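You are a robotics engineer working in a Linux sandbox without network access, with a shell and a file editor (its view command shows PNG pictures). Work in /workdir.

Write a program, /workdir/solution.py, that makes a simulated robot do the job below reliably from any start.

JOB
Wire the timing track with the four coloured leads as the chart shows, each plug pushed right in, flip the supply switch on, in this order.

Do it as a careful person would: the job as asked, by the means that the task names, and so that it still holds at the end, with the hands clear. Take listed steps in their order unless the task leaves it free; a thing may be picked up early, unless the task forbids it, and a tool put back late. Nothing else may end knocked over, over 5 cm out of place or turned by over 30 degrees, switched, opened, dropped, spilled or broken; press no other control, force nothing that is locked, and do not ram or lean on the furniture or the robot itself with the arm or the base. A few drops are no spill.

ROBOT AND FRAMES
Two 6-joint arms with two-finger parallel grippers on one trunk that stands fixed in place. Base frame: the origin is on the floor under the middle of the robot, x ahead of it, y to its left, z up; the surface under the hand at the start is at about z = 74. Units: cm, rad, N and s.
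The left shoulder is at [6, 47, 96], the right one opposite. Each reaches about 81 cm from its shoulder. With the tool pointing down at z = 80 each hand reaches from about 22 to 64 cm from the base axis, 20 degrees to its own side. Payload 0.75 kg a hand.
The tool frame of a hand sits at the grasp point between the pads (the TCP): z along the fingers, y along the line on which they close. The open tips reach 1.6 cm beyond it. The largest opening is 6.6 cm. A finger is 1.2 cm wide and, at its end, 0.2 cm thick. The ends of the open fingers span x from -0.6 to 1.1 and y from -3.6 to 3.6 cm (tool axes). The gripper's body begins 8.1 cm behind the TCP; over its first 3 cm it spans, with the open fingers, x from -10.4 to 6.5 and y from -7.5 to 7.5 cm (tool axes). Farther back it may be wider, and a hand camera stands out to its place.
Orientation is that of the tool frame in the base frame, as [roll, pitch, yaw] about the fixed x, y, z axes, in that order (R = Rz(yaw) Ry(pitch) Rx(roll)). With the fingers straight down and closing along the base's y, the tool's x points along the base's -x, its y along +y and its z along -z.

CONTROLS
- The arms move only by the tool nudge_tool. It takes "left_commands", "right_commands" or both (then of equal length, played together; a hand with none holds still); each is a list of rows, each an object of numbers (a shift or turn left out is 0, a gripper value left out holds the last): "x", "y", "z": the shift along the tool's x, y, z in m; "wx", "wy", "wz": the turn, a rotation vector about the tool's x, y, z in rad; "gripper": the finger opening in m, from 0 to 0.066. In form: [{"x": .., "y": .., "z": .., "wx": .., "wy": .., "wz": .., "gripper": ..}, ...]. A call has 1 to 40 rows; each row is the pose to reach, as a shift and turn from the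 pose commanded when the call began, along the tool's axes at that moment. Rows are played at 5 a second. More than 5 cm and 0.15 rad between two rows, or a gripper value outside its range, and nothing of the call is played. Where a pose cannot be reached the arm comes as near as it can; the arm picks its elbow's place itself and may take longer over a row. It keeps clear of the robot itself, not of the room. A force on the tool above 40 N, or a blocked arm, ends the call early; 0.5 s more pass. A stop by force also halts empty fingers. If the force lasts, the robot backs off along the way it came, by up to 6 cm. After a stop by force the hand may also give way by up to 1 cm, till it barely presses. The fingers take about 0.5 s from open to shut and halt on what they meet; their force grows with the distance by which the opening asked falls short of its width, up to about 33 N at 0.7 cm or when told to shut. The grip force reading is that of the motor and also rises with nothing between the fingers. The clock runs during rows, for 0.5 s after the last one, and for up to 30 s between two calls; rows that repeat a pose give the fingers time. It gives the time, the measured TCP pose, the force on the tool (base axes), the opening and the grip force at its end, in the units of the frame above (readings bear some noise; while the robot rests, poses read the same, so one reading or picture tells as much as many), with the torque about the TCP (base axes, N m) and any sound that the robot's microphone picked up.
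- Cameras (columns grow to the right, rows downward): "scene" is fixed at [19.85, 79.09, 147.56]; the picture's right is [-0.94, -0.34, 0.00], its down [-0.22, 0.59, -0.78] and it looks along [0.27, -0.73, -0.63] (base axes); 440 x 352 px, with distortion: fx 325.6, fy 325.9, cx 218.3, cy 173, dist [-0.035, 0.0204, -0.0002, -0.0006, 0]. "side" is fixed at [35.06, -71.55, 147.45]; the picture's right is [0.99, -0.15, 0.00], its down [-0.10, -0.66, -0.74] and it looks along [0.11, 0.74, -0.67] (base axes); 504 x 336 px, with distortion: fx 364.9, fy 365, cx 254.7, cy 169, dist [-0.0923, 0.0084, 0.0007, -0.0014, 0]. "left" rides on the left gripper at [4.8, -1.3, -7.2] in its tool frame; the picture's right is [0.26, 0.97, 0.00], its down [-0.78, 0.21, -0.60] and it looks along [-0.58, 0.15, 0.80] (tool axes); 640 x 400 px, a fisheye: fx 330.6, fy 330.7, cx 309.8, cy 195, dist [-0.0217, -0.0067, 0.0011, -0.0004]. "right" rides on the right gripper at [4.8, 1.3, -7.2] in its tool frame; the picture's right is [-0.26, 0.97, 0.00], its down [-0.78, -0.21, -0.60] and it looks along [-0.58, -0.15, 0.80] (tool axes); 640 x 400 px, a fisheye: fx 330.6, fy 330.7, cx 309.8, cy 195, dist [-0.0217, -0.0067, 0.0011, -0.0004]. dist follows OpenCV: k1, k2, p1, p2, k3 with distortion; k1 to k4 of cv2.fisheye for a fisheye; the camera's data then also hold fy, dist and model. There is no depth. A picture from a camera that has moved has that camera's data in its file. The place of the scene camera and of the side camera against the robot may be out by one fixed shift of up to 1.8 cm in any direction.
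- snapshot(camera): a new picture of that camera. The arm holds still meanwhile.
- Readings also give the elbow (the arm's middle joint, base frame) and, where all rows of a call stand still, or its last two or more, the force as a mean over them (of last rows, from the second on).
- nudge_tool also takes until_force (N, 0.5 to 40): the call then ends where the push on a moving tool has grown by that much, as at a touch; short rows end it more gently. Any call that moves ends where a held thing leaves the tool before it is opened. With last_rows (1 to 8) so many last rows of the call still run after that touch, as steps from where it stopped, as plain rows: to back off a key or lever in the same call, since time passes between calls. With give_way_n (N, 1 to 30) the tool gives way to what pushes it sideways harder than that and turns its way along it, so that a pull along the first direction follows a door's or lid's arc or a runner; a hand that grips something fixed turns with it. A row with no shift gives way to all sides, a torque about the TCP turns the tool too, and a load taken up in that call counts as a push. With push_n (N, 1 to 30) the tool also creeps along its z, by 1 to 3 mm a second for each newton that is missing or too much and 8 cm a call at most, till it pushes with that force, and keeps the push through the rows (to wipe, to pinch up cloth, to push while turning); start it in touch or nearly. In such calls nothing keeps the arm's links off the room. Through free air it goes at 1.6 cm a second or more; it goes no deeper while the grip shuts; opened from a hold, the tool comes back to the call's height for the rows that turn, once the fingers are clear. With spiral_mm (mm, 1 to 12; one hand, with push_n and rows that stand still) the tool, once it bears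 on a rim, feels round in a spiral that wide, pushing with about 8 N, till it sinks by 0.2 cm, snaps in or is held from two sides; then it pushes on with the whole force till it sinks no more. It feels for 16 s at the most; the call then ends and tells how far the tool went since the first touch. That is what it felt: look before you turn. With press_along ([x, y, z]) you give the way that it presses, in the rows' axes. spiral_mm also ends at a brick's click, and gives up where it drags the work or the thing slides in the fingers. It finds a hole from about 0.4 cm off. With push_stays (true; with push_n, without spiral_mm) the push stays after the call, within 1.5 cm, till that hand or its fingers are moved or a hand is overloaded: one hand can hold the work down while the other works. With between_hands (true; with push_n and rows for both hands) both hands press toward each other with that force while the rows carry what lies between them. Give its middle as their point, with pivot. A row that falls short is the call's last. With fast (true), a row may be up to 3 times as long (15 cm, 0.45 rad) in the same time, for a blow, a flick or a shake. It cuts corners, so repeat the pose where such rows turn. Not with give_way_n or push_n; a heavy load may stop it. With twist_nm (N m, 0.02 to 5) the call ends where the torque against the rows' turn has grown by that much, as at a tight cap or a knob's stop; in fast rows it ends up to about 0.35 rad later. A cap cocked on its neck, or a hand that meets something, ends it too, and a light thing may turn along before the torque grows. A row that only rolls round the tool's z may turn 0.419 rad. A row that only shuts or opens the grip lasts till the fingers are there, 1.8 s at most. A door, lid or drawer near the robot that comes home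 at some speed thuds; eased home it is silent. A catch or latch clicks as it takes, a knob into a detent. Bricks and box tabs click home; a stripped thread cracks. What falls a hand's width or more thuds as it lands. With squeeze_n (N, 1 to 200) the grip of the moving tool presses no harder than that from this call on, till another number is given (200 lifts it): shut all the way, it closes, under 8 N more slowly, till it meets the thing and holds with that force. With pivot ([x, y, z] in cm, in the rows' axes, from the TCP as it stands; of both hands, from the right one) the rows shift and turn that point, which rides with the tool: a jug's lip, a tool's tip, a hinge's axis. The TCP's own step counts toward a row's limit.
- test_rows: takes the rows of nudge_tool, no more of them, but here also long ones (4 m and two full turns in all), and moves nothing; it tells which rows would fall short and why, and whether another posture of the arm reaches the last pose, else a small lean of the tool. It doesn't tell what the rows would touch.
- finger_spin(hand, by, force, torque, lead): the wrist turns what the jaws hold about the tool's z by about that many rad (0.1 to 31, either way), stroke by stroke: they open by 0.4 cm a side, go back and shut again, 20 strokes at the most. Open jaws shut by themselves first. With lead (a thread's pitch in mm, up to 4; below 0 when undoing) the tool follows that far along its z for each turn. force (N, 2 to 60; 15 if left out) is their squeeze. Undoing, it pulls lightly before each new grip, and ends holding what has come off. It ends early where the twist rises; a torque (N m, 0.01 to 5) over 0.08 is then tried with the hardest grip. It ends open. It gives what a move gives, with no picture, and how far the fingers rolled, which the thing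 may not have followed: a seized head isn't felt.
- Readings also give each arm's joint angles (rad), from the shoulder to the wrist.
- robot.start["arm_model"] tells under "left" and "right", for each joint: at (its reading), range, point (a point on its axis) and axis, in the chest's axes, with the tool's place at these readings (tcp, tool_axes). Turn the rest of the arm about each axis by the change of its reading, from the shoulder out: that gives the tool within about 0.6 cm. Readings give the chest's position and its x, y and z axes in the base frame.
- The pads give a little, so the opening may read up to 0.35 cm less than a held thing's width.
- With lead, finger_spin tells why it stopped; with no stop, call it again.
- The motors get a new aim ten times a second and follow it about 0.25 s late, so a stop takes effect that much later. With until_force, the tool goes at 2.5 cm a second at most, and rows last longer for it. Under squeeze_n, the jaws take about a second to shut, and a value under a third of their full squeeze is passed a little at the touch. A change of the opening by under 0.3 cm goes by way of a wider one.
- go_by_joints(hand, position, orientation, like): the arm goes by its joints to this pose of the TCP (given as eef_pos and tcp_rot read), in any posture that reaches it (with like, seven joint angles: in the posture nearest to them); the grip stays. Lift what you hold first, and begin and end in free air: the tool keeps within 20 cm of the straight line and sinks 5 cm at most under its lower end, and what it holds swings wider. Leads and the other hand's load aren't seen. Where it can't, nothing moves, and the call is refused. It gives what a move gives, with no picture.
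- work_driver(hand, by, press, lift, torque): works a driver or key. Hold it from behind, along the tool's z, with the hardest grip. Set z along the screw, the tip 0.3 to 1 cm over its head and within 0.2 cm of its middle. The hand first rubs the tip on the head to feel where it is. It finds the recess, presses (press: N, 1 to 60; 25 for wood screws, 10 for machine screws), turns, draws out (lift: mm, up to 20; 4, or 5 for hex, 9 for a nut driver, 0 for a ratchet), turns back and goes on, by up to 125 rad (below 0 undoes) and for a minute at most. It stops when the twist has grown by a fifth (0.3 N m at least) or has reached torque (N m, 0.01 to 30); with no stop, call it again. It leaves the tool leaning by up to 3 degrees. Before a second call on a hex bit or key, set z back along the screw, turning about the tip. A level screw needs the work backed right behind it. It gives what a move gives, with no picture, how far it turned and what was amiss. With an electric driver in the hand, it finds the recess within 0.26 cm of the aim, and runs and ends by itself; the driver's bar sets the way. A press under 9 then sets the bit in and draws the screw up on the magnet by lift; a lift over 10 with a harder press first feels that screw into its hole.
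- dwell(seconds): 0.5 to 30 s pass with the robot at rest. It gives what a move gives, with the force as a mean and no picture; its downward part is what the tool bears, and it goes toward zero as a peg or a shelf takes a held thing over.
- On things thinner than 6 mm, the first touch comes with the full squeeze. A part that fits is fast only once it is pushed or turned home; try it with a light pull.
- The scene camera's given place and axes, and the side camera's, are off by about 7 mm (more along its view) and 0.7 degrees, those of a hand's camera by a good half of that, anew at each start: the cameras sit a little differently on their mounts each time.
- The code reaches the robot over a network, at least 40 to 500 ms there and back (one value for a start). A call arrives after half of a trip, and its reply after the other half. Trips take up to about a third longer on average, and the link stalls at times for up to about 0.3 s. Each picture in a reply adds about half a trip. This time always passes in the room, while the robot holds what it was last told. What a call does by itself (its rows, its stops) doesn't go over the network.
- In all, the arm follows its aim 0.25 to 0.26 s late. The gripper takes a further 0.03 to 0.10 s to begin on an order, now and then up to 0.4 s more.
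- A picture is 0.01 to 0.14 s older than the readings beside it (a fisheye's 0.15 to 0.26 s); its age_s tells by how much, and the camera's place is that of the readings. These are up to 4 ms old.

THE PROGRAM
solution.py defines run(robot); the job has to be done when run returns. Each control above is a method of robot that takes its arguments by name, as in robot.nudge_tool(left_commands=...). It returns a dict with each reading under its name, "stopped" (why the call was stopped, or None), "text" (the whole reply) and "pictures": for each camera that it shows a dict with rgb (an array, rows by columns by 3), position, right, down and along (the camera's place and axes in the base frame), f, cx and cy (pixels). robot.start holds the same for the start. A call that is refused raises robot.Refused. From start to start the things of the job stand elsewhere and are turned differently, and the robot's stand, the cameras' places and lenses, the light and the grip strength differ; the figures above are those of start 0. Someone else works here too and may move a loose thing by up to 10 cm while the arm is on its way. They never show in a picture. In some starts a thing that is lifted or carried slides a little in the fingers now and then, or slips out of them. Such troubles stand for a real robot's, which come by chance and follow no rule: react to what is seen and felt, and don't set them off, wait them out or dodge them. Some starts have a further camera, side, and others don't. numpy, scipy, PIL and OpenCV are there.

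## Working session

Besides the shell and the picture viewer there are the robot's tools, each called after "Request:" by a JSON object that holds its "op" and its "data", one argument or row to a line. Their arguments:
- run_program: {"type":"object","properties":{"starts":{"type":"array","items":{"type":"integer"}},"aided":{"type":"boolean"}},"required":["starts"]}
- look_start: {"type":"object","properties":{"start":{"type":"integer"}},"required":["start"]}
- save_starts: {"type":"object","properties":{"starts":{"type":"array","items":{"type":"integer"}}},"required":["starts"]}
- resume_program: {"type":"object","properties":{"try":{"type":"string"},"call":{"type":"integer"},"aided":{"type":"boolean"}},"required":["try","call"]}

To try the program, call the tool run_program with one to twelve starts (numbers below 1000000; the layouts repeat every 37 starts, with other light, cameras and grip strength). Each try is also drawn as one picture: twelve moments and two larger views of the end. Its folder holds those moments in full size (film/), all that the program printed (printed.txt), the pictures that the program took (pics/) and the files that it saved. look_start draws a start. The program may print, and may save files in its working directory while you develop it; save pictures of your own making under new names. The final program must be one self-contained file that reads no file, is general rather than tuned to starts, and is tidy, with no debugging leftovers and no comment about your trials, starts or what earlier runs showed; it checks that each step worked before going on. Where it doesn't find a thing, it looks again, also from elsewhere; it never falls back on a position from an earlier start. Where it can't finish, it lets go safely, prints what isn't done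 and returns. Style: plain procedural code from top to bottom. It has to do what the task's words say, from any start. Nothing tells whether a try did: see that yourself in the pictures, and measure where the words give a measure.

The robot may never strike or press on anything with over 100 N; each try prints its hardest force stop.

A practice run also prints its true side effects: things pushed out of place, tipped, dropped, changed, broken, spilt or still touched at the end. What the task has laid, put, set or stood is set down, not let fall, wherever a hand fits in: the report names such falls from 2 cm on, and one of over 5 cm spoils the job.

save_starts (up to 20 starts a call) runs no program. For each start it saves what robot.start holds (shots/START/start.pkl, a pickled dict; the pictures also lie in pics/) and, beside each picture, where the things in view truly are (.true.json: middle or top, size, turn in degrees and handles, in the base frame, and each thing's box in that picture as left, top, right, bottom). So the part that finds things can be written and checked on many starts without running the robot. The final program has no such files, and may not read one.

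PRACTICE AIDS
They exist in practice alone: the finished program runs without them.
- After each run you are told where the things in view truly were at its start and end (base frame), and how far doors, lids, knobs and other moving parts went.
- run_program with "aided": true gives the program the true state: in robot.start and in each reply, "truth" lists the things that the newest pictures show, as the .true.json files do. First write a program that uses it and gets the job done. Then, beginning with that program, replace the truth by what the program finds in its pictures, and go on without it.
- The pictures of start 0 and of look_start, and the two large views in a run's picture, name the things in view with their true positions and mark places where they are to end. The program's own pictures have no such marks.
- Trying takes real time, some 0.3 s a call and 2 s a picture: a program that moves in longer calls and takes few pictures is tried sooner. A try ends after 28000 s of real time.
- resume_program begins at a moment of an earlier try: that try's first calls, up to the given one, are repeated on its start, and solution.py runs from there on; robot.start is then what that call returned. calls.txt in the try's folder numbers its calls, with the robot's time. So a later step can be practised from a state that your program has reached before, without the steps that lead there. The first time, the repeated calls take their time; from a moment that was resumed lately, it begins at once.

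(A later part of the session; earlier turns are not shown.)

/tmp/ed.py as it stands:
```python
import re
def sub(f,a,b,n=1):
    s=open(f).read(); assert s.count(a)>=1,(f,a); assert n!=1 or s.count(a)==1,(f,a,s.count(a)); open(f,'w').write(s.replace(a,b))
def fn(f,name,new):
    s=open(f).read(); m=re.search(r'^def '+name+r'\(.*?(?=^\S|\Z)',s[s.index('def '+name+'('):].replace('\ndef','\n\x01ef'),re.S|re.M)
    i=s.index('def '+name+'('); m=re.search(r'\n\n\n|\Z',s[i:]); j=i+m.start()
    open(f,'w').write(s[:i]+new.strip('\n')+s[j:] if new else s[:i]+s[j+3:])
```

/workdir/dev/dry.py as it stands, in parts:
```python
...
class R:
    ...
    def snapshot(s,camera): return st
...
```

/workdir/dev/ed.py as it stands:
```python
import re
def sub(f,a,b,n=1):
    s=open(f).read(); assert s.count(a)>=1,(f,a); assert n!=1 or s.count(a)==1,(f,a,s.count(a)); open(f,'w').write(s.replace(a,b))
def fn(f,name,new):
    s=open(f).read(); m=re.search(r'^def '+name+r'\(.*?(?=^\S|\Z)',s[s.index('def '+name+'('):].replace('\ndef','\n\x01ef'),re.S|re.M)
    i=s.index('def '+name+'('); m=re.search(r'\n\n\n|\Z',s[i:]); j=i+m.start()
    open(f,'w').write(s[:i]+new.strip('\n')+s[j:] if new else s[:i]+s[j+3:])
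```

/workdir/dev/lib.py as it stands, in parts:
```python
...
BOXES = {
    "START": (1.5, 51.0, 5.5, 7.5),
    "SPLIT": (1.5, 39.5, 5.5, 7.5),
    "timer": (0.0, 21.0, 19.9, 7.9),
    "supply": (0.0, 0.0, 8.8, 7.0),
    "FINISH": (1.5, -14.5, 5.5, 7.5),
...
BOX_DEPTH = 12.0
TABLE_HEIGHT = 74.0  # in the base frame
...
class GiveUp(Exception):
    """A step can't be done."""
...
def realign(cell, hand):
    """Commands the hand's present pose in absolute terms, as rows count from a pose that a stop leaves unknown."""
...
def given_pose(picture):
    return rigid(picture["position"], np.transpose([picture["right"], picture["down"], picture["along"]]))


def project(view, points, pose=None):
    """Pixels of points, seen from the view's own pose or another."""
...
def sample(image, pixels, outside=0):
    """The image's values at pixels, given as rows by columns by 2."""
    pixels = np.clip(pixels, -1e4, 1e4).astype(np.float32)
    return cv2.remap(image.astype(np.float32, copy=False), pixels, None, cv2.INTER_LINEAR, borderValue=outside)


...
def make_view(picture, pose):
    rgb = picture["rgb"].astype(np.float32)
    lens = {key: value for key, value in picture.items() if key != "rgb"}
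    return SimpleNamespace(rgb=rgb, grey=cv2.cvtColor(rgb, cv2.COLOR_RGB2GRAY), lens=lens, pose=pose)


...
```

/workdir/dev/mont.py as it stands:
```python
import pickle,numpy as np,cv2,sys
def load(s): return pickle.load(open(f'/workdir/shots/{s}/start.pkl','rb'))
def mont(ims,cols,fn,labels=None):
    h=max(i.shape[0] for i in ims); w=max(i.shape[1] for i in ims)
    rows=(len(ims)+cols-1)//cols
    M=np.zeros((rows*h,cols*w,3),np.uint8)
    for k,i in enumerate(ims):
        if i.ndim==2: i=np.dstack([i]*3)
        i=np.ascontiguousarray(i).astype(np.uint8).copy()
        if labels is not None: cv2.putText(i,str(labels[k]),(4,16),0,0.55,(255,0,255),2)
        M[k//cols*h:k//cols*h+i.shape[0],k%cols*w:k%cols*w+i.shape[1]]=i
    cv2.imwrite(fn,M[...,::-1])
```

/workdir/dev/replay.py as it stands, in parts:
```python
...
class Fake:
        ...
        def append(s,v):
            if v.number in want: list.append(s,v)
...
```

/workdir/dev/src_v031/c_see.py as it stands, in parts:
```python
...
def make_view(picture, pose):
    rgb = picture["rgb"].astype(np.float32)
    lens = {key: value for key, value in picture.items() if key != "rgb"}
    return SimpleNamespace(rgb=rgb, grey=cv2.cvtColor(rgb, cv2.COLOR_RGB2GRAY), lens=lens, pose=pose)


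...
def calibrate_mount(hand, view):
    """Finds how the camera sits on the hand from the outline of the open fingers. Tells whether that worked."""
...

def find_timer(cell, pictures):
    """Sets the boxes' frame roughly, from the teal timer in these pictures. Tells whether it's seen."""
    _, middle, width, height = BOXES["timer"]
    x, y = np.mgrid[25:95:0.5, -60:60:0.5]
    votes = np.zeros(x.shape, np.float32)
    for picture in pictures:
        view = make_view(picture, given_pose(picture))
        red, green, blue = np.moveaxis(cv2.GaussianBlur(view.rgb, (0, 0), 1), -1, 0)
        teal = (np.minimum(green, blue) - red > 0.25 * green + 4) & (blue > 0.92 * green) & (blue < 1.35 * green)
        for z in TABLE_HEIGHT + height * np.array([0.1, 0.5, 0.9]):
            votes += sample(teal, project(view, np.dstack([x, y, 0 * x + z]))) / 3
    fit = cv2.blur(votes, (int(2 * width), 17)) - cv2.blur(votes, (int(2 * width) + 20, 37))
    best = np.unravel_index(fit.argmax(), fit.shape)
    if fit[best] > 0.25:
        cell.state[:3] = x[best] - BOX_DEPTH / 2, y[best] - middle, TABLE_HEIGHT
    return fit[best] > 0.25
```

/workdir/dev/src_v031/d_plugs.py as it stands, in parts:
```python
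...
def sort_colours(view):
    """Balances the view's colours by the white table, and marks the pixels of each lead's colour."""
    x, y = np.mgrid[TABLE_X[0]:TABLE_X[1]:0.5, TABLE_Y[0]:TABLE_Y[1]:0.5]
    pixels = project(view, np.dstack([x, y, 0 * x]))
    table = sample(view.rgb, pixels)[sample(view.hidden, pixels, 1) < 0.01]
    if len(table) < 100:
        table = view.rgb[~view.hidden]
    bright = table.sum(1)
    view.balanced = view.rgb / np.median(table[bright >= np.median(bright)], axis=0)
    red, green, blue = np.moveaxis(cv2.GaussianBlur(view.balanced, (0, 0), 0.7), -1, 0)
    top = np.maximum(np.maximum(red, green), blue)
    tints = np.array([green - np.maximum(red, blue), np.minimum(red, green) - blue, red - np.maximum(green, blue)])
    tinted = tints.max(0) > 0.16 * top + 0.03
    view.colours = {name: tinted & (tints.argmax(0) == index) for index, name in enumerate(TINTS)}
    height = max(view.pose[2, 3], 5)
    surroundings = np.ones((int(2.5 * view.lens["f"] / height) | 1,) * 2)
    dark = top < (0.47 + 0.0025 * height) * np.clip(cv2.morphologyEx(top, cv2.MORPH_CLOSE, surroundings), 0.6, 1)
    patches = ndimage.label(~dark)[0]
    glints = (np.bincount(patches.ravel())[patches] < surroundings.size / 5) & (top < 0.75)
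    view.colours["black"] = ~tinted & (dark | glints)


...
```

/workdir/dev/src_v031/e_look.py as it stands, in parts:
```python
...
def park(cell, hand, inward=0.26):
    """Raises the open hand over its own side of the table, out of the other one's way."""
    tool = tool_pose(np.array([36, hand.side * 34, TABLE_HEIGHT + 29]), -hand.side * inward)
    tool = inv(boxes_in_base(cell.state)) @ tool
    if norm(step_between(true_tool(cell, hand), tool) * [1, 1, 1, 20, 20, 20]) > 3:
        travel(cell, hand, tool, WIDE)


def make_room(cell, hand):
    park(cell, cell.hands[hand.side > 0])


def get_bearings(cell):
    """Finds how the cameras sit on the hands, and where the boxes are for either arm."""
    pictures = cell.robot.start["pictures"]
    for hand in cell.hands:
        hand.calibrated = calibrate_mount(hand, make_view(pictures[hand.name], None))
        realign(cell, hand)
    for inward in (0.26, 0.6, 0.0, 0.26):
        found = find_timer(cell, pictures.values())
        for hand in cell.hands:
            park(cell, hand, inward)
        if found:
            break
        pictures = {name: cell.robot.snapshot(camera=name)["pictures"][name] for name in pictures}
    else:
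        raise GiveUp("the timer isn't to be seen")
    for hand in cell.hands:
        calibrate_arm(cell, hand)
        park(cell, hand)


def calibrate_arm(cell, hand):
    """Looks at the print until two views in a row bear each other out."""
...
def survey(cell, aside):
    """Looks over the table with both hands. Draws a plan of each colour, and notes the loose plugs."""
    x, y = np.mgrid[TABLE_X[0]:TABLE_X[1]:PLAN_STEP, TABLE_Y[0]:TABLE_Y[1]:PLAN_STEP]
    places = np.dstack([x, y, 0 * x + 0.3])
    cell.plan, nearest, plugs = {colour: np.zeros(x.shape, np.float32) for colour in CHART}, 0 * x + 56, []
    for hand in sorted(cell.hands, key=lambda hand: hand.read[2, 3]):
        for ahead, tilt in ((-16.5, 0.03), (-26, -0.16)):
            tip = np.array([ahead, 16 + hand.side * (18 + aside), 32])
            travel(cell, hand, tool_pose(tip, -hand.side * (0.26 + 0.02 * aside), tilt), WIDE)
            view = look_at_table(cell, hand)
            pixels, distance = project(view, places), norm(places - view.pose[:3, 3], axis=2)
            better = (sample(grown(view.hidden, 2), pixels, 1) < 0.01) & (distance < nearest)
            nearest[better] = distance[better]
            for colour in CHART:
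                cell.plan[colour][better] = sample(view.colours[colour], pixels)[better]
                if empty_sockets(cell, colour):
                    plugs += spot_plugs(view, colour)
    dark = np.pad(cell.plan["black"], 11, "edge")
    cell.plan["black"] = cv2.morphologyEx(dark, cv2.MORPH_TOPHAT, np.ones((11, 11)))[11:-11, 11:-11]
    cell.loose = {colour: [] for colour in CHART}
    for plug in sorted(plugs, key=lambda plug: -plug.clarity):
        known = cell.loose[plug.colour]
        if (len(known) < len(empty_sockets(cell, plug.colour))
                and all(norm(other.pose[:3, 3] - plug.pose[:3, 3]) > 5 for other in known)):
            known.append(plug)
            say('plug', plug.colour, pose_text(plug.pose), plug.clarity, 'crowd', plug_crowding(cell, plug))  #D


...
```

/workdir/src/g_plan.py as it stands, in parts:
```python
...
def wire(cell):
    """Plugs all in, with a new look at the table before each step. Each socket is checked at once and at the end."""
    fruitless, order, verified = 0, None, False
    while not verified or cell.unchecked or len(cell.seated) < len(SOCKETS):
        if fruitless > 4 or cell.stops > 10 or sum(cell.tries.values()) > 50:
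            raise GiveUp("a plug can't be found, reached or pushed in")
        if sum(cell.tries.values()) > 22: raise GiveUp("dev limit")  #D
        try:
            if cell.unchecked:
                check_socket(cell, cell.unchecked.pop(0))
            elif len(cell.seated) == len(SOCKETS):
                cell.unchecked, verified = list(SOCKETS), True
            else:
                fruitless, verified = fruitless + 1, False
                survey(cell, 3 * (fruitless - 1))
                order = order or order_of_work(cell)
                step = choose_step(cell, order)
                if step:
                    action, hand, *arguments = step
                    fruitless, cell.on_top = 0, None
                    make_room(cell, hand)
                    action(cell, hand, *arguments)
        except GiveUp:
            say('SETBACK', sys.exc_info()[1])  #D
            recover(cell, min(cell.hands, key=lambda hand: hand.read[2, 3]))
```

Request:
{"op": "save_starts", "data": {
  "starts": [5020,5021,5022,5023,5024,5025,5026,5027,5028,5029,5030,5031,5032,5033,5034,5035,5036,5037,5038,5039]
}}

```text
shots/5020: start.pkl, pics/000_scene.true.json, pics/000_right.true.json, pics/000_left.true.json, pics/000_side.true.json
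shots/5021: start.pkl, pics/000_scene.true.json, pics/000_right.true.json, pics/000_left.true.json, pics/000_side.true.json
shots/5022: start.pkl, pics/000_scene.true.json, pics/000_right.true.json, pics/000_left.true.json, pics/000_side.true.json
shots/5023: start.pkl, pics/000_scene.true.json, pics/000_right.true.json, pics/000_left.true.json, pics/000_side.true.json
shots/5024: start.pkl, pics/000_scene.true.json, pics/000_right.true.json, pics/000_left.true.json, pics/000_side.true.json
shots/5025: start.pkl, pics/000_scene.true.json, pics/000_right.true.json, pics/000_left.true.json, pics/000_side.true.json
shots/5026: start.pkl, pics/000_scene.true.json, pics/000_right.true.json, pics/000_left.true.json, pics/000_side.true.json
shots/5027: start.pkl, pics/000_scene.true.json, pics/000_right.true.json, pics/000_left.true.json, pics/000_side.true.json
shots/5028: start.pkl, pics/000_scene.true.json, pics/000_right.true.json, pics/000_left.true.json, pics/000_side.true.json
shots/5029: start.pkl, pics/000_scene.true.json, pics/000_right.true.json, pics/000_left.true.json, pics/000_side.true.json
shots/5030: start.pkl, pics/000_scene.true.json, pics/000_right.true.json, pics/000_left.true.json, pics/000_side.true.json
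shots/5031: start.pkl, pics/000_scene.true.json, pics/000_right.true.json, pics/000_left.true.json, pics/000_side.true.json
shots/5032: start.pkl, pics/000_scene.true.json, pics/000_right.true.json, pics/000_left.true.json, pics/000_side.true.json
shots/5033: start.pkl, pics/000_scene.true.json, pics/000_right.true.json, pics/000_left.true.json, pics/000_side.true.json
shots/5034: start.pkl, pics/000_scene.true.json, pics/000_right.true.json, pics/000_left.true.json, pics/000_side.true.json
shots/5035: start.pkl, pics/000_scene.true.json, pics/000_right.true.json, pics/000_left.true.json, pics/000_side.true.json
shots/5036: start.pkl, pics/000_scene.true.json, pics/000_right.true.json, pics/000_left.true.json, pics/000_side.true.json
shots/5037: start.pkl, pics/000_scene.true.json, pics/000_right.true.json, pics/000_left.true.json, pics/000_side.true.json
shots/5038: start.pkl, pics/000_scene.true.json, pics/000_right.true.json, pics/000_left.true.json, pics/000_side.true.json
shots/5039: start.pkl, pics/000_scene.true.json, pics/000_right.true.json, pics/000_left.true.json, pics/000_side.true.json
```

Request:
{"op": "save_starts", "data": {
  "starts": [5040,5041,5042,5043,5044,5045,5046,5047,5048,5049,5050,5051,5052,5053,5054,5055,5056,5057,5058,5059]
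}}

```text
shots/5040: start.pkl, pics/000_scene.true.json, pics/000_right.true.json, pics/000_left.true.json, pics/000_side.true.json
shots/5041: start.pkl, pics/000_scene.true.json, pics/000_right.true.json, pics/000_left.true.json, pics/000_side.true.json
shots/5042: start.pkl, pics/000_scene.true.json, pics/000_right.true.json, pics/000_left.true.json, pics/000_side.true.json
shots/5043: start.pkl, pics/000_scene.true.json, pics/000_right.true.json, pics/000_left.true.json, pics/000_side.true.json
shots/5044: start.pkl, pics/000_scene.true.json, pics/000_right.true.json, pics/000_left.true.json, pics/000_side.true.json
shots/5045: start.pkl, pics/000_scene.true.json, pics/000_right.true.json, pics/000_left.true.json, pics/000_side.true.json
shots/5046: start.pkl, pics/000_scene.true.json, pics/000_right.true.json, pics/000_left.true.json, pics/000_side.true.json
shots/5047: start.pkl, pics/000_scene.true.json, pics/000_right.true.json, pics/000_left.true.json, pics/000_side.true.json
shots/5048: start.pkl, pics/000_scene.true.json, pics/000_right.true.json, pics/000_left.true.json, pics/000_side.true.json
shots/5049: start.pkl, pics/000_scene.true.json, pics/000_right.true.json, pics/000_left.true.json, pics/000_side.true.json
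shots/5050: start.pkl, pics/000_scene.true.json, pics/000_right.true.json, pics/000_left.true.json, pics/000_side.true.json
shots/5051: start.pkl, pics/000_scene.true.json, pics/000_right.true.json, pics/000_left.true.json, pics/000_side.true.json
shots/5052: start.pkl, pics/000_scene.true.json, pics/000_right.true.json, pics/000_left.true.json, pics/000_side.true.json
shots/5053: start.pkl, pics/000_scene.true.json, pics/000_right.true.json, pics/000_left.true.json, pics/000_side.true.json
shots/5054: start.pkl, pics/000_scene.true.json, pics/000_right.true.json, pics/000_left.true.json, pics/000_side.true.json
shots/5055: start.pkl, pics/000_scene.true.json, pics/000_right.true.json, pics/000_left.true.json, pics/000_side.true.json
shots/5056: start.pkl, pics/000_scene.true.json, pics/000_right.true.json, pics/000_left.true.json, pics/000_side.true.json
shots/5057: start.pkl, pics/000_scene.true.json, pics/000_right.true.json, pics/000_left.true.json, pics/000_side.true.json
shots/5058: start.pkl, pics/000_scene.true.json, pics/000_right.true.json, pics/000_left.true.json, pics/000_side.true.json
shots/5059: start.pkl, pics/000_scene.true.json, pics/000_right.true.json, pics/000_left.true.json, pics/000_side.true.json
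```

```bash
cd /workdir; python3 -c "
import json
d=json.load(open('shots/234/pics/000_scene.true.json'))
for t in (d if isinstance(d,list) else d.get('things',d)): print(str(t)[:200])
"; df -h /workdir | tail -1; nproc
```

```text
{'name': 'yellow lead', 'centre': [32.7, -5.0, 74.7], 'corners': [[30.8, -27.5, 74.6], [30.8, -27.5, 74.6], [32.5, 17.6, 74.6], [32.5, 17.6, 74.6]], 'top_z': 75.4, 'box': [240, 177, 276, 260]}
{'name': 'yellow plug', 'centre': [32.2, 20.1, 74.6], 'size': [1.3, 1.3, 5.3], 'yaw': -172.0, 'tilt': 90, 'foot_top_z': [73.7, 75.5], 'box': [237, 260, 243, 277]}
{'name': 'yellow plug', 'centre': [30.5, -30.0, 74.6], 'size': [1.3, 1.3, 5.3], 'yaw': -8.0, 'tilt': 90, 'foot_top_z': [73.8, 75.4], 'box': [274, 171, 280, 178]}
{'name': 'black lead', 'centre': [30.2, 4.1, 74.2], 'corners': [[26.9, -18.1, 74.6], [26.9, -18.1, 74.6], [33.3, 26.4, 74.6], [33.3, 26.4, 74.6]], 'top_z': 74.6, 'box': [227, 191, 284, 287]}
{'name': 'black plug', 'centre': [33.6, 28.7, 74.6], 'size': [1.3, 1.3, 4.8], 'yaw': -7.0, 'tilt': 90, 'foot_top_z': [73.8, 75.4], 'box': [217, 287, 229, 305]}
{'name': 'black plug', 'centre': [26.6, -20.4, 74.6], 'size': [1.3, 1.3, 4.8], 'yaw': -8.0, 'tilt': 90, 'foot_top_z': [73.8, 75.4], 'box': [282, 185, 289, 193]}
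{'name': 'red lead', 'centre': [45.5, -3.8, 74.2], 'corners': [[41.7, 18.5, 74.6], [48.8, -26.3, 74.6], [48.8, -26.3, 74.6], [41.7, 18.5, 74.6]], 'top_z': 74.6, 'box': [198, 172, 221, 256]}
{'name': 'red plug', 'centre': [41.3, 21.0, 74.6], 'size': [1.3, 1.3, 5.3], 'yaw': 9.0, 'tilt': 90, 'foot_top_z': [73.8, 75.4], 'box': [193, 256, 202, 273]}
{'name': 'red plug', 'centre': [49.0, -28.8, 74.6], 'size': [1.3, 1.3, 5.3], 'yaw': 3.0, 'tilt': 90, 'foot_top_z': [73.8, 75.4], 'box': [219, 166, 225, 174]}
{'name': 'green lead', 'centre': [50.8, -1.0, 74.3], 'corners': [[43.0, -21.6, 74.6], [43.0, -21.6, 74.6], [54.0, 20.9, 74.6], [54.0, 20.9, 74.6]], 'top_z': 74.6, 'box': [144, 180, 235, 253]}
{'name': 'green plug', 'centre': [54.1, 23.5, 74.6], 'size': [1.3, 1.3, 5.3], 'yaw': -2.0, 'tilt': 90, 'foot_top_z': [73.8, 75.4], 'box': [132, 253, 145, 269]}
{'name': 'green plug', 'centre': [42.3, -24.1, 74.6], 'size': [1.3, 1.3, 5.3], 'yaw': -16.0, 'tilt': 90, 'foot_top_z': [73.8, 75.4], 'box': [233, 175, 242, 181]}
{'name': 'supply switch', 'centre': [59.1, -13.0, 81.5], 'handles': [[59.1, -13.0, 81.9]], 'moves': 'turns', 'axis': [0.0, -1.0, 0.0], 'pivot': [59.0, -13.0, 81.2], 'now': -12.0, 'shut_open': [-12.0, 
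/dev/vda        252G  7.8G   74G  10% /
2
```

```bash
cd /workdir; cat > dev/t17.py <<'E'
import sys,pickle,glob,json,os
sys.path.insert(0,'/workdir/dev')
from lib import *
def origin(d):
    for f in glob.glob(d+'/pics/*.true.json'):
        j=json.load(open(f))
        for t in (j if isinstance(j,list) else j.get('things',j)):
            if t['name']=='supply switch': return np.array([t['centre'][0]-4.1,t['centre'][1],74])
if __name__=='__main__':
  R={}
  for d in sorted(glob.glob('/workdir/shots/*')):
    s=pickle.load(open(d+'/start.pkl','rb')); o=origin(d)
    for n,p in s['pictures'].items():
        view=make_view(p,given_pose(p))
        x,y=np.mgrid[25:50:.5,-30:30:.5]
        t=sample(view.rgb,project(view,np.dstack([x,y,0*x+74]))).reshape(-1,3); t=t[t.sum(1)>0]
        b=t.sum(1); w=np.median(t[b>=np.percentile(b,60)],axis=0)
        if n in('scene','side'):
            x,y=np.mgrid[.7:1.6:.2,13:29:.5]
            c=np.median(sample(view.rgb,project(view,o+np.dstack([x,y,0*x+7.9]))).reshape(-1,3),0)
            R.setdefault(n,[]).append(np.r_[w,c/w,c[0]/w[0]/(c[1]/w[1]),c[2]/w[2]/(c[1]/w[1])])
        else: R.setdefault(n,[]).append(np.r_[w,w[0]/w[1],w[2]/w[1]])
  for n,r in R.items():
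    print(n,len(r)); print(np.percentile(r,[0,5,50,95,100],axis=0))
E
python3 dev/t17.py
```

```text
scene 98
[[174.9  172.35 165.48   0.3    0.45   0.45   0.58   0.99]
 [196.8  186.93 183.72   0.31   0.52   0.6    0.59   1.06]
 [222.83 212.12 203.86   0.39   0.57   0.65   0.68   1.13]
 [248.51 238.02 240.76   0.59   0.68   0.72   0.87   1.16]
 [254.85 253.4  244.31   0.66   0.73   0.77   0.9    1.17]]
right 98
[[129.37 129.   131.55   0.96   0.91]
 [197.42 188.01 181.64   0.99   0.93]
 [238.84 231.46 225.08   1.03   0.97]
 [254.91 254.68 254.45   1.09   1.02]
 [254.98 254.96 254.96   1.14   1.05]]
left 98
[[196.15 192.15 184.     0.92   0.92]
 [211.91 203.84 199.37   0.99   0.94]
 [235.92 227.26 225.45   1.02   0.99]
 [254.9  254.74 254.38   1.09   1.02]
 [254.97 254.97 254.94   1.13   1.04]]
side 98
[[158.82 152.51 143.86   0.29   0.33   0.37   0.6    1.07]
 [200.49 190.49 186.25   0.32   0.52   0.58   0.61   1.09]
 [222.51 216.39 210.5    0.39   0.57   0.64   0.67   1.13]
 [254.81 253.38 246.03   0.51   0.64   0.71   0.83   1.16]
 [255.   254.66 254.74   0.58   0.68   0.74   0.88   1.17]]
```

```bash
cd /workdir/src; python3 - <<'E'
import sys; sys.path.insert(0,'/workdir/dev')
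from ed import *
sub('c_see.py','''    return SimpleNamespace(rgb=rgb, grey=cv2.cvtColor(rgb, cv2.COLOR_RGB2GRAY), lens=lens, pose=pose)
''','''    grey = cv2.cvtColor(rgb, cv2.COLOR_RGB2GRAY)
    return SimpleNamespace(rgb=rgb, grey=grey, lens=lens, pose=pose, hidden=np.zeros(grey.shape, bool))


def white_balanced(view, places):
    """The view's colours as parts of the white that it shows at these places on the table."""
    pixels = project(view, places)
    table = sample(view.rgb, pixels)[sample(view.hidden, pixels, 1) < 0.01]
    if len(table) < 100:
        table = view.rgb[~view.hidden]
    bright = table.sum(1)
    return view.rgb / np.median(table[bright >= np.median(bright)], axis=0)
''')
sub('d_plugs.py','''    pixels = project(view, np.dstack([x, y, 0 * x]))
    table = sample(view.rgb, pixels)[sample(view.hidden, pixels, 1) < 0.01]
    if len(table) < 100:
        table = view.rgb[~view.hidden]
    bright = table.sum(1)
    view.balanced = view.rgb / np.median(table[bright >= np.median(bright)], axis=0)
''','''    view.balanced = white_balanced(view, np.dstack([x, y, 0 * x]))
''')
sub('d_plugs.py','''"""Balances the view's colours by the white table, and marks the pixels of each lead's colour."""''','''"""Marks the pixels of each lead's colour."""''')
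fn('c_see.py','find_timer','''def find_timer(cell, pictures):
    """Sets the boxes' frame roughly, from the teal timer in these pictures. Tells whether it's seen."""
    _, middle, width, height = BOXES["timer"]
    x, y = np.mgrid[25:85:0.5, -45:45:0.5]
    table, votes = np.dstack([x, y, 0 * x + TABLE_HEIGHT]), np.zeros(x.shape, np.float32)
    for picture in pictures:
        view = make_view(picture, given_pose(picture))
        red, green, blue = np.moveaxis(cv2.GaussianBlur(white_balanced(view, table[:50]), (0, 0), 1), -1, 0)
        teal = (red < 0.85 * green - 0.02) & (blue > green) & (blue < 1.3 * green)
        for part in (0.1, 0.5, 0.9):
            votes += sample(teal, project(view, table + [0, 0, part * height])) / 3
    inner, outer = (cv2.blur(votes, (int(2 * width) + rim, 17 + rim), borderType=cv2.BORDER_CONSTANT) for rim in (0, 20))
    best = np.unravel_index((inner - outer).argmax(), votes.shape)
    found = inner[best] - outer[best] > 0.25
    cell.timer_fit = inner - outer  #D
    if found:
        cell.state[:3] = x[best] - BOX_DEPTH / 2, y[best] - middle, TABLE_HEIGHT
    return found
''')
E
cd /workdir; dev/build.sh; cat > dev/t18.py <<'E'
from t17 import *
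R=[]
for d in sorted(glob.glob('/workdir/shots/*')):
    s=pickle.load(open(d+'/start.pkl','rb')); o=origin(d); row=[]
    for names in (('scene','left','right','side'),('scene','left','right')):
        cell=SimpleNamespace(state=np.zeros(28))
        f=find_timer(cell,[s['pictures'][n] for n in names if n in s['pictures']])
        fit=cell.timer_fit.copy(); b=np.unravel_index(fit.argmax(),fit.shape); top=fit.max()
        fit[max(b[0]-30,0):b[0]+30,max(b[1]-40,0):b[1]+40]=0
        row+=[*(cell.state[:2]-o[:2]),top,fit.max()]
    R.append(row)
    if abs(np.array(row)[[0,1,4,5]]).max()>3.5 or row[6]<.4 or row[7]>.15: print(d,np.array(row))
print(np.percentile(R,[0,5,50,95,100],axis=0))
E
cd dev; python3 t18.py
```

```text
/workdir/shots/11 [-3.    1.5   1.04  0.1  -5.    3.    0.78  0.14]
/workdir/shots/14 [-2.    0.5   0.82  0.07 -4.    5.    0.49  0.26]
/workdir/shots/25 [-4.    2.5   0.94  0.18 -4.    2.5   0.59  0.12]
/workdir/shots/28 [-0.5  -2.    1.06  0.32 -0.5  -2.    0.69  0.17]
/workdir/shots/32 [-3.    0.5   0.95  0.01 -4.    0.5   0.57  0.  ]
/workdir/shots/5001 [-3.    1.5   0.9   0.12 -3.5   2.    0.73  0.18]
/workdir/shots/5004 [-1.5   4.    1.06  0.06 -1.5   4.    0.67  0.03]
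/workdir/shots/5020 [ 0.   -2.5   1.03  0.12  0.   -3.    0.69  0.18]
/workdir/shots/5037 [-1.5   1.    0.92  0.09 -1.5   1.5   0.59  0.2 ]
/workdir/shots/5051 [-1.    2.5   0.86  0.24 -1.    3.5   0.52  0.15]
/workdir/shots/5054 [ 0.    2.    0.78  0.22 -3.5   4.5   0.54  0.14]
/workdir/shots/5057 [-0.5  -2.    0.76  0.09 -3.    7.    0.46  0.29]
[[-4.   -3.5   0.74  0.   -5.   -3.5   0.46  0.  ]
 [-2.5  -2.07  0.82  0.   -3.5  -2.5   0.52  0.  ]
 [-1.    0.    1.02  0.07 -1.5   0.    0.67  0.06]
 [ 0.5   2.5   1.19  0.24  0.57  3.5   0.79  0.18]
 [ 0.5   4.    1.22  0.32  2.    7.    0.87  0.29]]
```

```bash
cd /workdir/dev; cat > t19.py <<'E'
from t17 import *
D=[]
x, y = np.mgrid[25:85:0.5, -45:45:0.5]; table=np.dstack([x, y, 0 * x + TABLE_HEIGHT])
for d in sorted(glob.glob('/workdir/shots/*')):
    s=pickle.load(open(d+'/start.pkl','rb')); o=origin(d); P={}
    for n,p in s['pictures'].items():
        view=make_view(p,given_pose(p)); im=cv2.GaussianBlur(white_balanced(view, table[:50]), (0, 0), 1)
        P[n]=np.array([sample(im,project(view,table+[0,0,k*7.9])) for k in (.1,.5,.9)])
    D.append((o,P))
for a,b,c,pw in ((.85,.02,1.0,1),(.8,.02,1,1),(.77,.02,1,1),(.8,.02,.98,1),(.9,.07,1,1),(1,.11,1,1),(1,.09,1,1),(.8,.02,1,2),(1,.11,1,2),(.9,.07,1,2)):
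    R=[]
    for o,P in D:
        V={n:((p[...,0]<a*p[...,1]-b)&(p[...,2]>c*p[...,1])&(p[...,2]<1.3*p[...,1])).mean(0).astype(np.float32) for n,p in P.items()}
        row=[]
        for names in (('scene','left','right','side'),('scene','left','right')):
            votes=sum(V[n] for n in names)**pw
            fit=cv2.blur(votes,(39,17),borderType=0)-cv2.blur(votes,(59,37),borderType=0)
            bb=np.unravel_index(fit.argmax(),fit.shape); top=fit.max()
            fit[max(bb[0]-30,0):bb[0]+30,max(bb[1]-40,0):bb[1]+40]=0
            row+=[x[bb]-6-o[0],y[bb]-21-o[1],top,fit.max()]
        R.append(row)
    print(a,b,c,pw,*np.percentile(R,[0,50,100],axis=0),sep=' ')
E
python3 t19.py
```

```text
0.85 0.02 1.0 1 [-4.   -3.5   0.74  0.   -5.   -3.5   0.46  0.  ] [-1.    0.    1.02  0.07 -1.5   0.    0.67  0.06] [0.5  4.   1.23 0.33 2.   7.   0.87 0.29]
0.8 0.02 1 1 [-3.   -2.5   0.55  0.   -4.5  -3.    0.43  0.  ] [-0.5   0.5   0.93  0.06 -0.5   0.5   0.61  0.07] [2.   4.   1.15 0.27 2.   7.5  0.82 0.27]
0.77 0.02 1 1 [-2.5  -2.5   0.44  0.   -4.5  -2.5   0.32  0.  ] [-0.5   0.5   0.86  0.06 -0.5   0.25  0.58  0.06] [2.5  4.   1.1  0.25 2.5  7.   0.77 0.25]
0.8 0.02 0.98 1 [-3.   -2.5   0.55  0.   -4.5  -3.    0.43  0.  ] [-0.5   0.5   0.93  0.06 -0.5   0.5   0.61  0.07] [2.   4.   1.15 0.27 2.   7.5  0.82 0.27]
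0.9 0.07 1 1 [-3.5  -3.    0.63  0.   -4.5  -3.    0.38  0.  ] [-0.5   0.    0.93  0.06 -0.5   0.    0.62  0.05] [1.5  3.5  1.14 0.24 2.5  4.   0.81 0.18]
1 0.11 1 1 [-4.   -4.5   0.58  0.   -4.5  -3.    0.33  0.  ] [-1.   -0.5   0.95  0.04 -1.    0.    0.63  0.04] [1.5  3.   1.21 0.19 2.   4.   0.85 0.19]
1 0.09 1 1 [-4.   -3.    0.73  0.   -5.   -3.5   0.44  0.  ] [-1.5   0.    1.04  0.05 -1.5   0.    0.69  0.04] [0.5  3.5  1.3  0.25 2.   5.   0.92 0.28]
0.8 0.02 1 2 [-3.   -2.5   0.98  0.   -4.5  -7.    0.65  0.  ] [-0.5   0.25  2.42  0.01 -0.5   0.    1.09  0.01] [2.   4.   3.5  0.27 2.5  8.5  1.83 0.39]
1 0.11 1 2 [-3.5  -4.    1.05  0.   -4.5  -3.5   0.44  0.  ] [-0.5  -0.5   2.51  0.01 -1.    0.    1.13  0.01] [2.   3.   3.78 0.18 2.5  4.   1.97 0.12]
0.9 0.07 1 2 [-3.5  -3.    1.01  0.   -4.5  -3.    0.5   0.  ] [-0.5   0.    2.37  0.01 -0.5   0.    1.04  0.01] [1.5  3.5  3.46 0.27 2.5  8.5  1.8  0.38]
```

```bash
cd /workdir/dev; python3 - <<'E'
src=open('t19.py').read()
src=src[:src.index('for a,b,c,pw')]
exec(src)
for a,b,c in ((.9,.07,1),(.85,.02,1)):
  VV=[{n:((p[...,0]<a*p[...,1]-b)&(p[...,2]>c*p[...,1])&(p[...,2]<1.3*p[...,1])).mean(0).astype(np.float32) for n,p in P.items()} for o,P in D]
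  for dep,rim,w in ((17,20,1),(21,20,1),(24,20,1),(21,20,.5),(24,20,.5),(24,40,1),(21,20,0),(24,20,0)):
    R=[]
    for (o,P),V in zip(D,VV):
        row=[]
        for names in (('scene','left','right','side'),('scene','left','right')):
            votes=sum(V[n] for n in names)
            fit=cv2.blur(votes,(40,dep),borderType=0)-w*cv2.blur(votes,(40+rim,dep+rim),borderType=0)
            bb=np.unravel_index(fit.argmax(),fit.shape); top=fit.max()
            fit[max(bb[0]-30,0):bb[0]+30,max(bb[1]-40,0):bb[1]+40]=0
            row+=[x[bb]-6-o[0],y[bb]-21-o[1],top,fit.max()]
        R.append(row)
    print(a,dep,rim,w,*np.percentile(R,[0,50,100],axis=0),sep=' ')
E
```

```text
0.9 17 20 1 [-3.5  -2.5   0.64  0.   -4.5  -2.5   0.37  0.  ] [-0.5   0.    0.94  0.05 -0.5   0.    0.62  0.05] [1.5  3.5  1.14 0.23 2.5  4.   0.8  0.17]
0.9 21 20 1 [-2.   -2.5   0.61  0.   -5.   -2.5   0.37  0.  ] [-0.5   0.    0.88  0.05 -0.5   0.    0.58  0.04] [1.5  4.   1.09 0.21 2.5  4.   0.78 0.16]
0.9 24 20 1 [-2.   -2.5   0.54  0.   -2.5  -2.5   0.37  0.  ] [0.25 0.   0.83 0.04 0.   0.   0.55 0.03] [2.   4.   1.03 0.19 2.5  4.5  0.76 0.16]
0.9 21 20 0.5 [-2.   -2.5   0.88  0.01 -3.   -2.5   0.6   0.  ] [-0.5   0.    1.33  0.18 -0.5   0.    0.89  0.14] [1.5  3.5  1.66 0.39 2.5  4.   1.21 0.34]
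0.9 24 20 0.5 [-2.   -2.5   0.79  0.01 -2.5  -2.5   0.58  0.  ] [0.5  0.   1.26 0.18 0.   0.   0.85 0.13] [2.   4.   1.58 0.36 2.5  4.   1.17 0.3 ]
0.9 24 40 1 [-2.   -2.5   0.78  0.   -2.5  -2.5   0.55  0.  ] [0.5  0.   1.21 0.06 0.25 0.   0.81 0.05] [2.   3.5  1.52 0.27 2.5  4.   1.12 0.21]
0.9 21 20 0 [-2.   -2.5   1.13  0.1  -3.   -2.5   0.83  0.02] [-0.5   0.    1.79  0.34  0.    0.    1.2   0.24] [2.   3.5  2.23 0.62 2.5  4.   1.66 0.5 ]
0.9 24 20 0 [-2.   -2.5   1.04  0.09 -2.5  -2.5   0.8   0.02] [0.5  0.   1.68 0.32 0.25 0.   1.15 0.22] [2.   3.5  2.13 0.55 2.5  4.   1.59 0.46]
0.85 17 20 1 [-4.   -3.    0.75  0.   -5.   -3.    0.44  0.  ] [-1.    0.5   1.02  0.07 -1.25  0.5   0.66  0.06] [0.5  4.   1.24 0.29 2.   7.5  0.86 0.29]
0.85 21 20 1 [-3.   -3.    0.69  0.   -4.   -3.    0.45  0.  ] [-0.5   0.    0.98  0.06 -1.    0.    0.65  0.06] [1.   4.   1.19 0.27 2.   4.   0.84 0.19]
0.85 24 20 1 [-2.5  -3.    0.61  0.   -3.5  -3.    0.45  0.  ] [ 0.    0.25  0.93  0.05 -0.5   0.    0.62  0.04] [1.5  4.   1.14 0.24 2.   4.   0.83 0.19]
0.85 21 20 0.5 [-2.5  -2.5   1.    0.02 -4.   -3.    0.75  0.  ] [-0.5   0.25  1.53  0.22 -1.    0.    1.01  0.17] [1.   4.   1.83 0.47 2.   4.   1.34 0.4 ]
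0.85 24 20 0.5 [-2.5  -2.5   0.9   0.01 -3.5  -3.    0.7   0.  ] [ 0.    0.5   1.45  0.22 -0.25  0.    0.97  0.15] [1.5  4.   1.74 0.46 2.   4.   1.3  0.38]
0.85 24 40 1 [-2.5  -2.5   0.89  0.   -3.5  -3.    0.68  0.  ] [0.   0.5  1.39 0.1  0.   0.   0.93 0.07] [2.   3.5  1.67 0.3  2.   4.   1.26 0.25]
0.85 21 20 0 [-2.5  -2.5   1.3   0.15 -4.   -3.    0.99  0.04] [-0.5   0.25  2.1   0.42 -0.75  0.    1.39  0.3 ] [1.   3.5  2.48 0.8  2.5  4.   1.83 0.62]
0.85 24 20 0 [-2.5  -2.5   1.19  0.13 -3.5  -3.    0.92  0.04] [0.   0.5  1.98 0.39 0.   0.   1.33 0.27] [2.   3.5  2.36 0.76 2.   4.   1.77 0.6 ]
```

```bash
cd /workdir/src; python3 - <<'E'
import sys; sys.path.insert(0,'/workdir/dev')
from ed import *
sub('c_see.py','red < 0.85 * green - 0.02','red < 0.9 * green - 0.07')
sub('c_see.py','''    inner, outer = (cv2.blur(votes, (int(2 * width) + rim, 17 + rim), borderType=cv2.BORDER_CONSTANT) for rim in (0, 20))
''','''    inner, outer = (ndimage.uniform_filter(votes, (round(2 * BOX_DEPTH) + rim, round(2 * width) + rim), mode="constant")
                    for rim in (0, 40))
''')
sub('c_see.py','outer[best] > 0.25','outer[best] > 0.3')
fn('e_look.py','get_bearings','''def get_bearings(cell):
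    """Finds how the cameras sit on the hands, and where the boxes are for either arm."""
    pictures, unknown = cell.robot.start["pictures"], cell.cov.copy()
    for hand in cell.hands:
        hand.calibrated = calibrate_mount(hand, make_view(pictures[hand.name], None))
        realign(cell, hand)
    for inward in (0.26, 0.6, 0.0, 0.26):
        cell.state[3:], cell.cov[:] = 0, unknown
        with suppress(GiveUp):
            if find_timer(cell, pictures.values()):
                for hand in cell.hands:
                    make_room(cell, hand)
                    calibrate_arm(cell, hand)
                return
        for hand in lower_first(cell):
            park(cell, hand, inward)
        pictures = {name: cell.robot.snapshot(camera=name)["pictures"][name] for name in pictures}
    raise GiveUp("the boxes aren't to be seen")
''')
sub('e_look.py','''def get_bearings(cell):''','''def lower_first(cell):
    return sorted(cell.hands, key=lambda hand: hand.read[2, 3])


def get_bearings(cell):''')
sub('e_look.py','for hand in sorted(cell.hands, key=lambda hand: hand.read[2, 3]):','for hand in lower_first(cell):')
sub('h_switch.py','for hand in sorted(cell.hands, key=lambda hand: hand.read[2, 3]):','for hand in lower_first(cell):')
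sub('g_plan.py','min(cell.hands, key=lambda hand: hand.read[2, 3])','lower_first(cell)[0]')
E
cd /workdir; dev/build.sh; cd dev; python3 t18.py; cd ..; dev/ss 034_start232; dev/tr 034_start232 305 330
```

```text
/workdir/shots/1 [ 1.    0.5   0.91  0.15  2.5  -0.5   0.74  0.16]
/workdir/shots/25 [-2.    1.5   1.02  0.16 -2.    2.    0.6   0.17]
/workdir/shots/5 [0.5  0.5  1.25 0.16 0.5  0.   0.82 0.19]
/workdir/shots/5001 [ 0.5   0.    1.21  0.14 -1.5   1.    0.81  0.2 ]
/workdir/shots/5004 [0.   3.5  1.13 0.05 0.5  4.   0.73 0.04]
/workdir/shots/5037 [0.5  1.5  1.21 0.09 0.5  1.   0.7  0.19]
/workdir/shots/5043 [0.   2.5  1.31 0.13 0.   3.   0.93 0.16]
/workdir/shots/5051 [0.5  0.   1.1  0.27 1.5  0.   0.64 0.21]
/workdir/shots/5054 [ 1.5  -0.5   0.87  0.15  1.    2.5   0.55  0.17]
/workdir/shots/7 [ 0.   -1.    0.92  0.15 -0.5  -0.5   0.66  0.16]
[[-2.   -2.5   0.77  0.   -2.5  -2.5   0.55  0.  ]
 [-1.07 -2.    0.91  0.   -2.   -2.    0.64  0.  ]
 [ 0.5   0.    1.21  0.06  0.    0.    0.81  0.05]
 [ 2.    2.07  1.4   0.2   2.07  3.    1.    0.17]
 [ 2.    3.5   1.52  0.27  2.5   4.    1.12  0.21]]
== 034_start232 22:START.l 52:FINISH.r 80:1.l 112:2/pull.r 131:DC OUT.r 162:2/pull.r 183:2/pull.r 202:2/lay.r 222:2.l 253:DC IN.l 283:SPLIT.l 313:3/pull.l 
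    324 ['heard: pop']
 
    325 SETBACK the left hand was stopped: stopped in row 12 (left hand): the force on the tool passed its limit at 40 N (the readings
 (354:40N) 369:DC OUT/pull.r 
    380 SETBACK the right hand is held back
 393:DC OUT/pull.l 
    405 ['heard: pop']
 433:DC OUT/lay.l 453:DC OUT.r 486:DC IN.l 516:3/pull.r 537:3.l 582 END real 812 cpu 65 sim 853.80
305 loc 13 [] [0.05 -0.04 0.01] [-0. 0. -0.1]
305 gap SPLIT -0.04 0.98 0.99
306 mv l 8 tip [-16.51 33.99 31.68] yaw -15 err [0.04 -0.04 -0.28] F [-5. 4. -5.] w 6.60 
307 loc 0 [] [0. 0. 0.] [0. 0. 0.]
308 mv l 4 tip [-25.9 34.1 32.03] yaw -15 err [0.09 0.1 0.03] F [8. -6. 5.] w 6.60 
309 loc 0 [] [0. 0. 0.] [0. 0. 0.]
310 mv r 6 tip [-16.59 -2.14 31.87] yaw 15 err [-0.09 -0.14 -0.13] F [-8. -9. -5.] w 6.58 
311 loc 0 [] [0. 0. 0.] [0. 0. 0.]
312 mv r 4 tip [-26.17 -1.98 31.78] yaw 15 err [-0.16 0.03 -0.22] F [8. 8. 4.] w 6.58 
313 loc 0 [] [0. 0. 0.] [0. 0. 0.]
313 plug yellow [-25.12 -1.32 0.59] ypr [-105.1 0. 0.1] 1.20 crowd 0.00
313 STEP 3 pull_clear left [-22.81 11.31 0.2] ypr [-99.3 0. 0.] [0.1 0. 0. 2. 0.08] [-24.81 27.31 0.2] ypr [-99.3 0. 0.]
314 mv r 7 tip [-19.64 -20.91 29.02] yaw 15 err [0.06 0.14 -0.04] F [7. 5. 3.] w 6.58 
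315 mv l 16 tip [-22.81 12.57 6.79] yaw -100 err [-0.22 -0.15 -0.13] F [-8. 12. 1.] w 2.68 
316 loc 0 [] [0. 0. 0.] [0. 0. 0.]
316 sight [-22.32 11.23 0.2] ypr [-116. 0. 0.]
317 mv l 4 tip [-22.53 11.41 1.85] yaw -116 err [-0.17 0.24 -0.] F [-7. 12. 3.] w 1.99 
318 mv l 0 tip [-22.49 11.35 1.85] yaw -116 err [-0.13 0.19 -0.] F [2. -3. -0.] w 1.99 BY JOINTS 
319 mv l 2 tip [-22.5 11.29 1.69] yaw -116 err [-0.15 0.11 -0.16] F [-8. 13. 3.] w 1.99 
320 loc 0 [] [0. 0. 0.] [0. 0. 0.]
320 sight [-22.31 11.23 0.2] ypr [-116. 0. 0.]
321 mv l 5 tip [-22.38 11.17 0.17] yaw -116 err [-0.04 0.01 0.36] F [-6. 12. 8.] w 1.91 
322 loc 0 [] [0. 0. 0.] [0. 0. 0.]
322 sight [-22.3 11.23 0.2] ypr [-115.7 0. 0.]
322 miss [0.01 -0.04 0.11]
323 mv l 5 tip [-22.29 11.2 0.17] yaw -116 err [0.09 0.03 -0.] F [4. -6. -1.] w 0.49 
324 mv l 13 tip [-20.7 23.43 5.29] yaw -101 err [3.99 -3.61 4.62] F [-1. 4. 2.] w 0.72 stopped in row 12 (left hand): the force on the tool passed its limit at 40 N (the readings are from af
325 mv l 0 tip [-20.59 23.31 5.32] yaw -101 err [4.1 -3.72 4.64] F [3. -2. -2.] w 0.69 BY JOINTS 
325 SETBACK the left hand was stopped: stopped in row 12 (left hand): the force on the tool passed its limit at 40 N (the readings are from after the stop); the commanded pose is now the mea
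326 mv l 12 tip [-22.65 11.13 1.45] yaw -116 err [-0.27 -0.04 -0.22] F [1. -2. 2.] w 0.67 
327 mv l 4 tip [-22.54 11.07 0.42] yaw -116 err [-0.16 -0.1 0.5] F [-8. 13. 10.] w 0.63 
328 mv l 5 tip [-22.55 11.04 0.43] yaw -116 err [-0.01 -0.03 0.01] F [5. -8. 1.] w 1.94 
329 mv l 5 tip [-22.47 11.68 5.93] yaw -116 err [-0.18 0.12 -0.47] F [0. -2. -5.] w 1.95 
330 mv l 21 tip [-3.47 51.16 9.08] yaw 0 err [-0.11 0.15 -0.1] F [-9. 1. 0.] w 4.04 
```

```bash
cd /workdir; cat dev/replay.py | head -40; python3 dev/replay.py 034_start232 309,313,316,322 2>&1 | tail -3
```

```text
"""replay.py RUN calls [crop x,y,w,h,k] [raw]: replays a run with the code it ran with, draws those pictures"""
import sys,glob,os,pickle,importlib.util
sys.path.insert(0,'/workdir/dev')
from mont import *
def rundir(a): return sorted(glob.glob('/workdir/runs/*'))[-1] if a=='-' else glob.glob('/workdir/runs/'+a)[0]
class Done(BaseException): pass
class Fake:
    class Refused(Exception): pass
    def __init__(s,L,last): s.L=L; s.start=L[0][2]; s.i=0; s.last=min(last,len(L)-1)
    def __getattr__(s,n):
        def call(**kw):
            s.i+=1
            if s.i>s.last: raise Done()
            if s.L[s.i][0]!=n: print('diverged at',s.i); raise Done()
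            if isinstance(s.L[s.i][2],str): raise s.Refused(s.L[s.i][2])
            return s.L[s.i][2]
        return call
def replay(a,want,code=None):
    d=rundir(a); os.environ['KEEP']='1'
    code=code or os.environ.get("CODE") or d+"/solution.py"
    sp=importlib.util.spec_from_file_location('m',code); m=importlib.util.module_from_spec(sp); sp.loader.exec_module(m)
    class Keep(list):
        def append(s,v):
            if v.number in want: list.append(s,v)
    m.DEV.views=Keep(); os.chdir('/tmp')
    try: m.run(Fake(pickle.load(open(d+'/log.pkl','rb')),max(want)))
    except Done: pass
    return m
def draw(m,v,crop,raw=False):
    x,y,w,h,k=crop
    im=cv2.resize(np.clip(v.rgb*float(os.environ.get('GAIN',1)),0,255).astype(np.uint8),None,fx=k,fy=k,interpolation=cv2.INTER_CUBIC)
    P=lambda p:tuple(np.round((p+.5)*k-.5).astype(int))
    if not raw:
        for mk in v.marks: cv2.circle(im,P(m.project(v,mk.place)),1,(255,0,255),-1)
        for c,p,q in v.fits:
            p=v.pose@p
            for px in m.project(v,m.carry(p,np.r_[m.plug_outline(v,c,p)[0],[[m.PINS[c][0],0,0]]])): cv2.circle(im,P(px),int(k>1),(0,255,255) if q>.5 else (255,128,0),-1)
    return im[::-1,::-1][int(y*k):int((y+h)*k),int(x*k):int((x+w)*k)]
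if __name__=='__main__':
    want=set()
```

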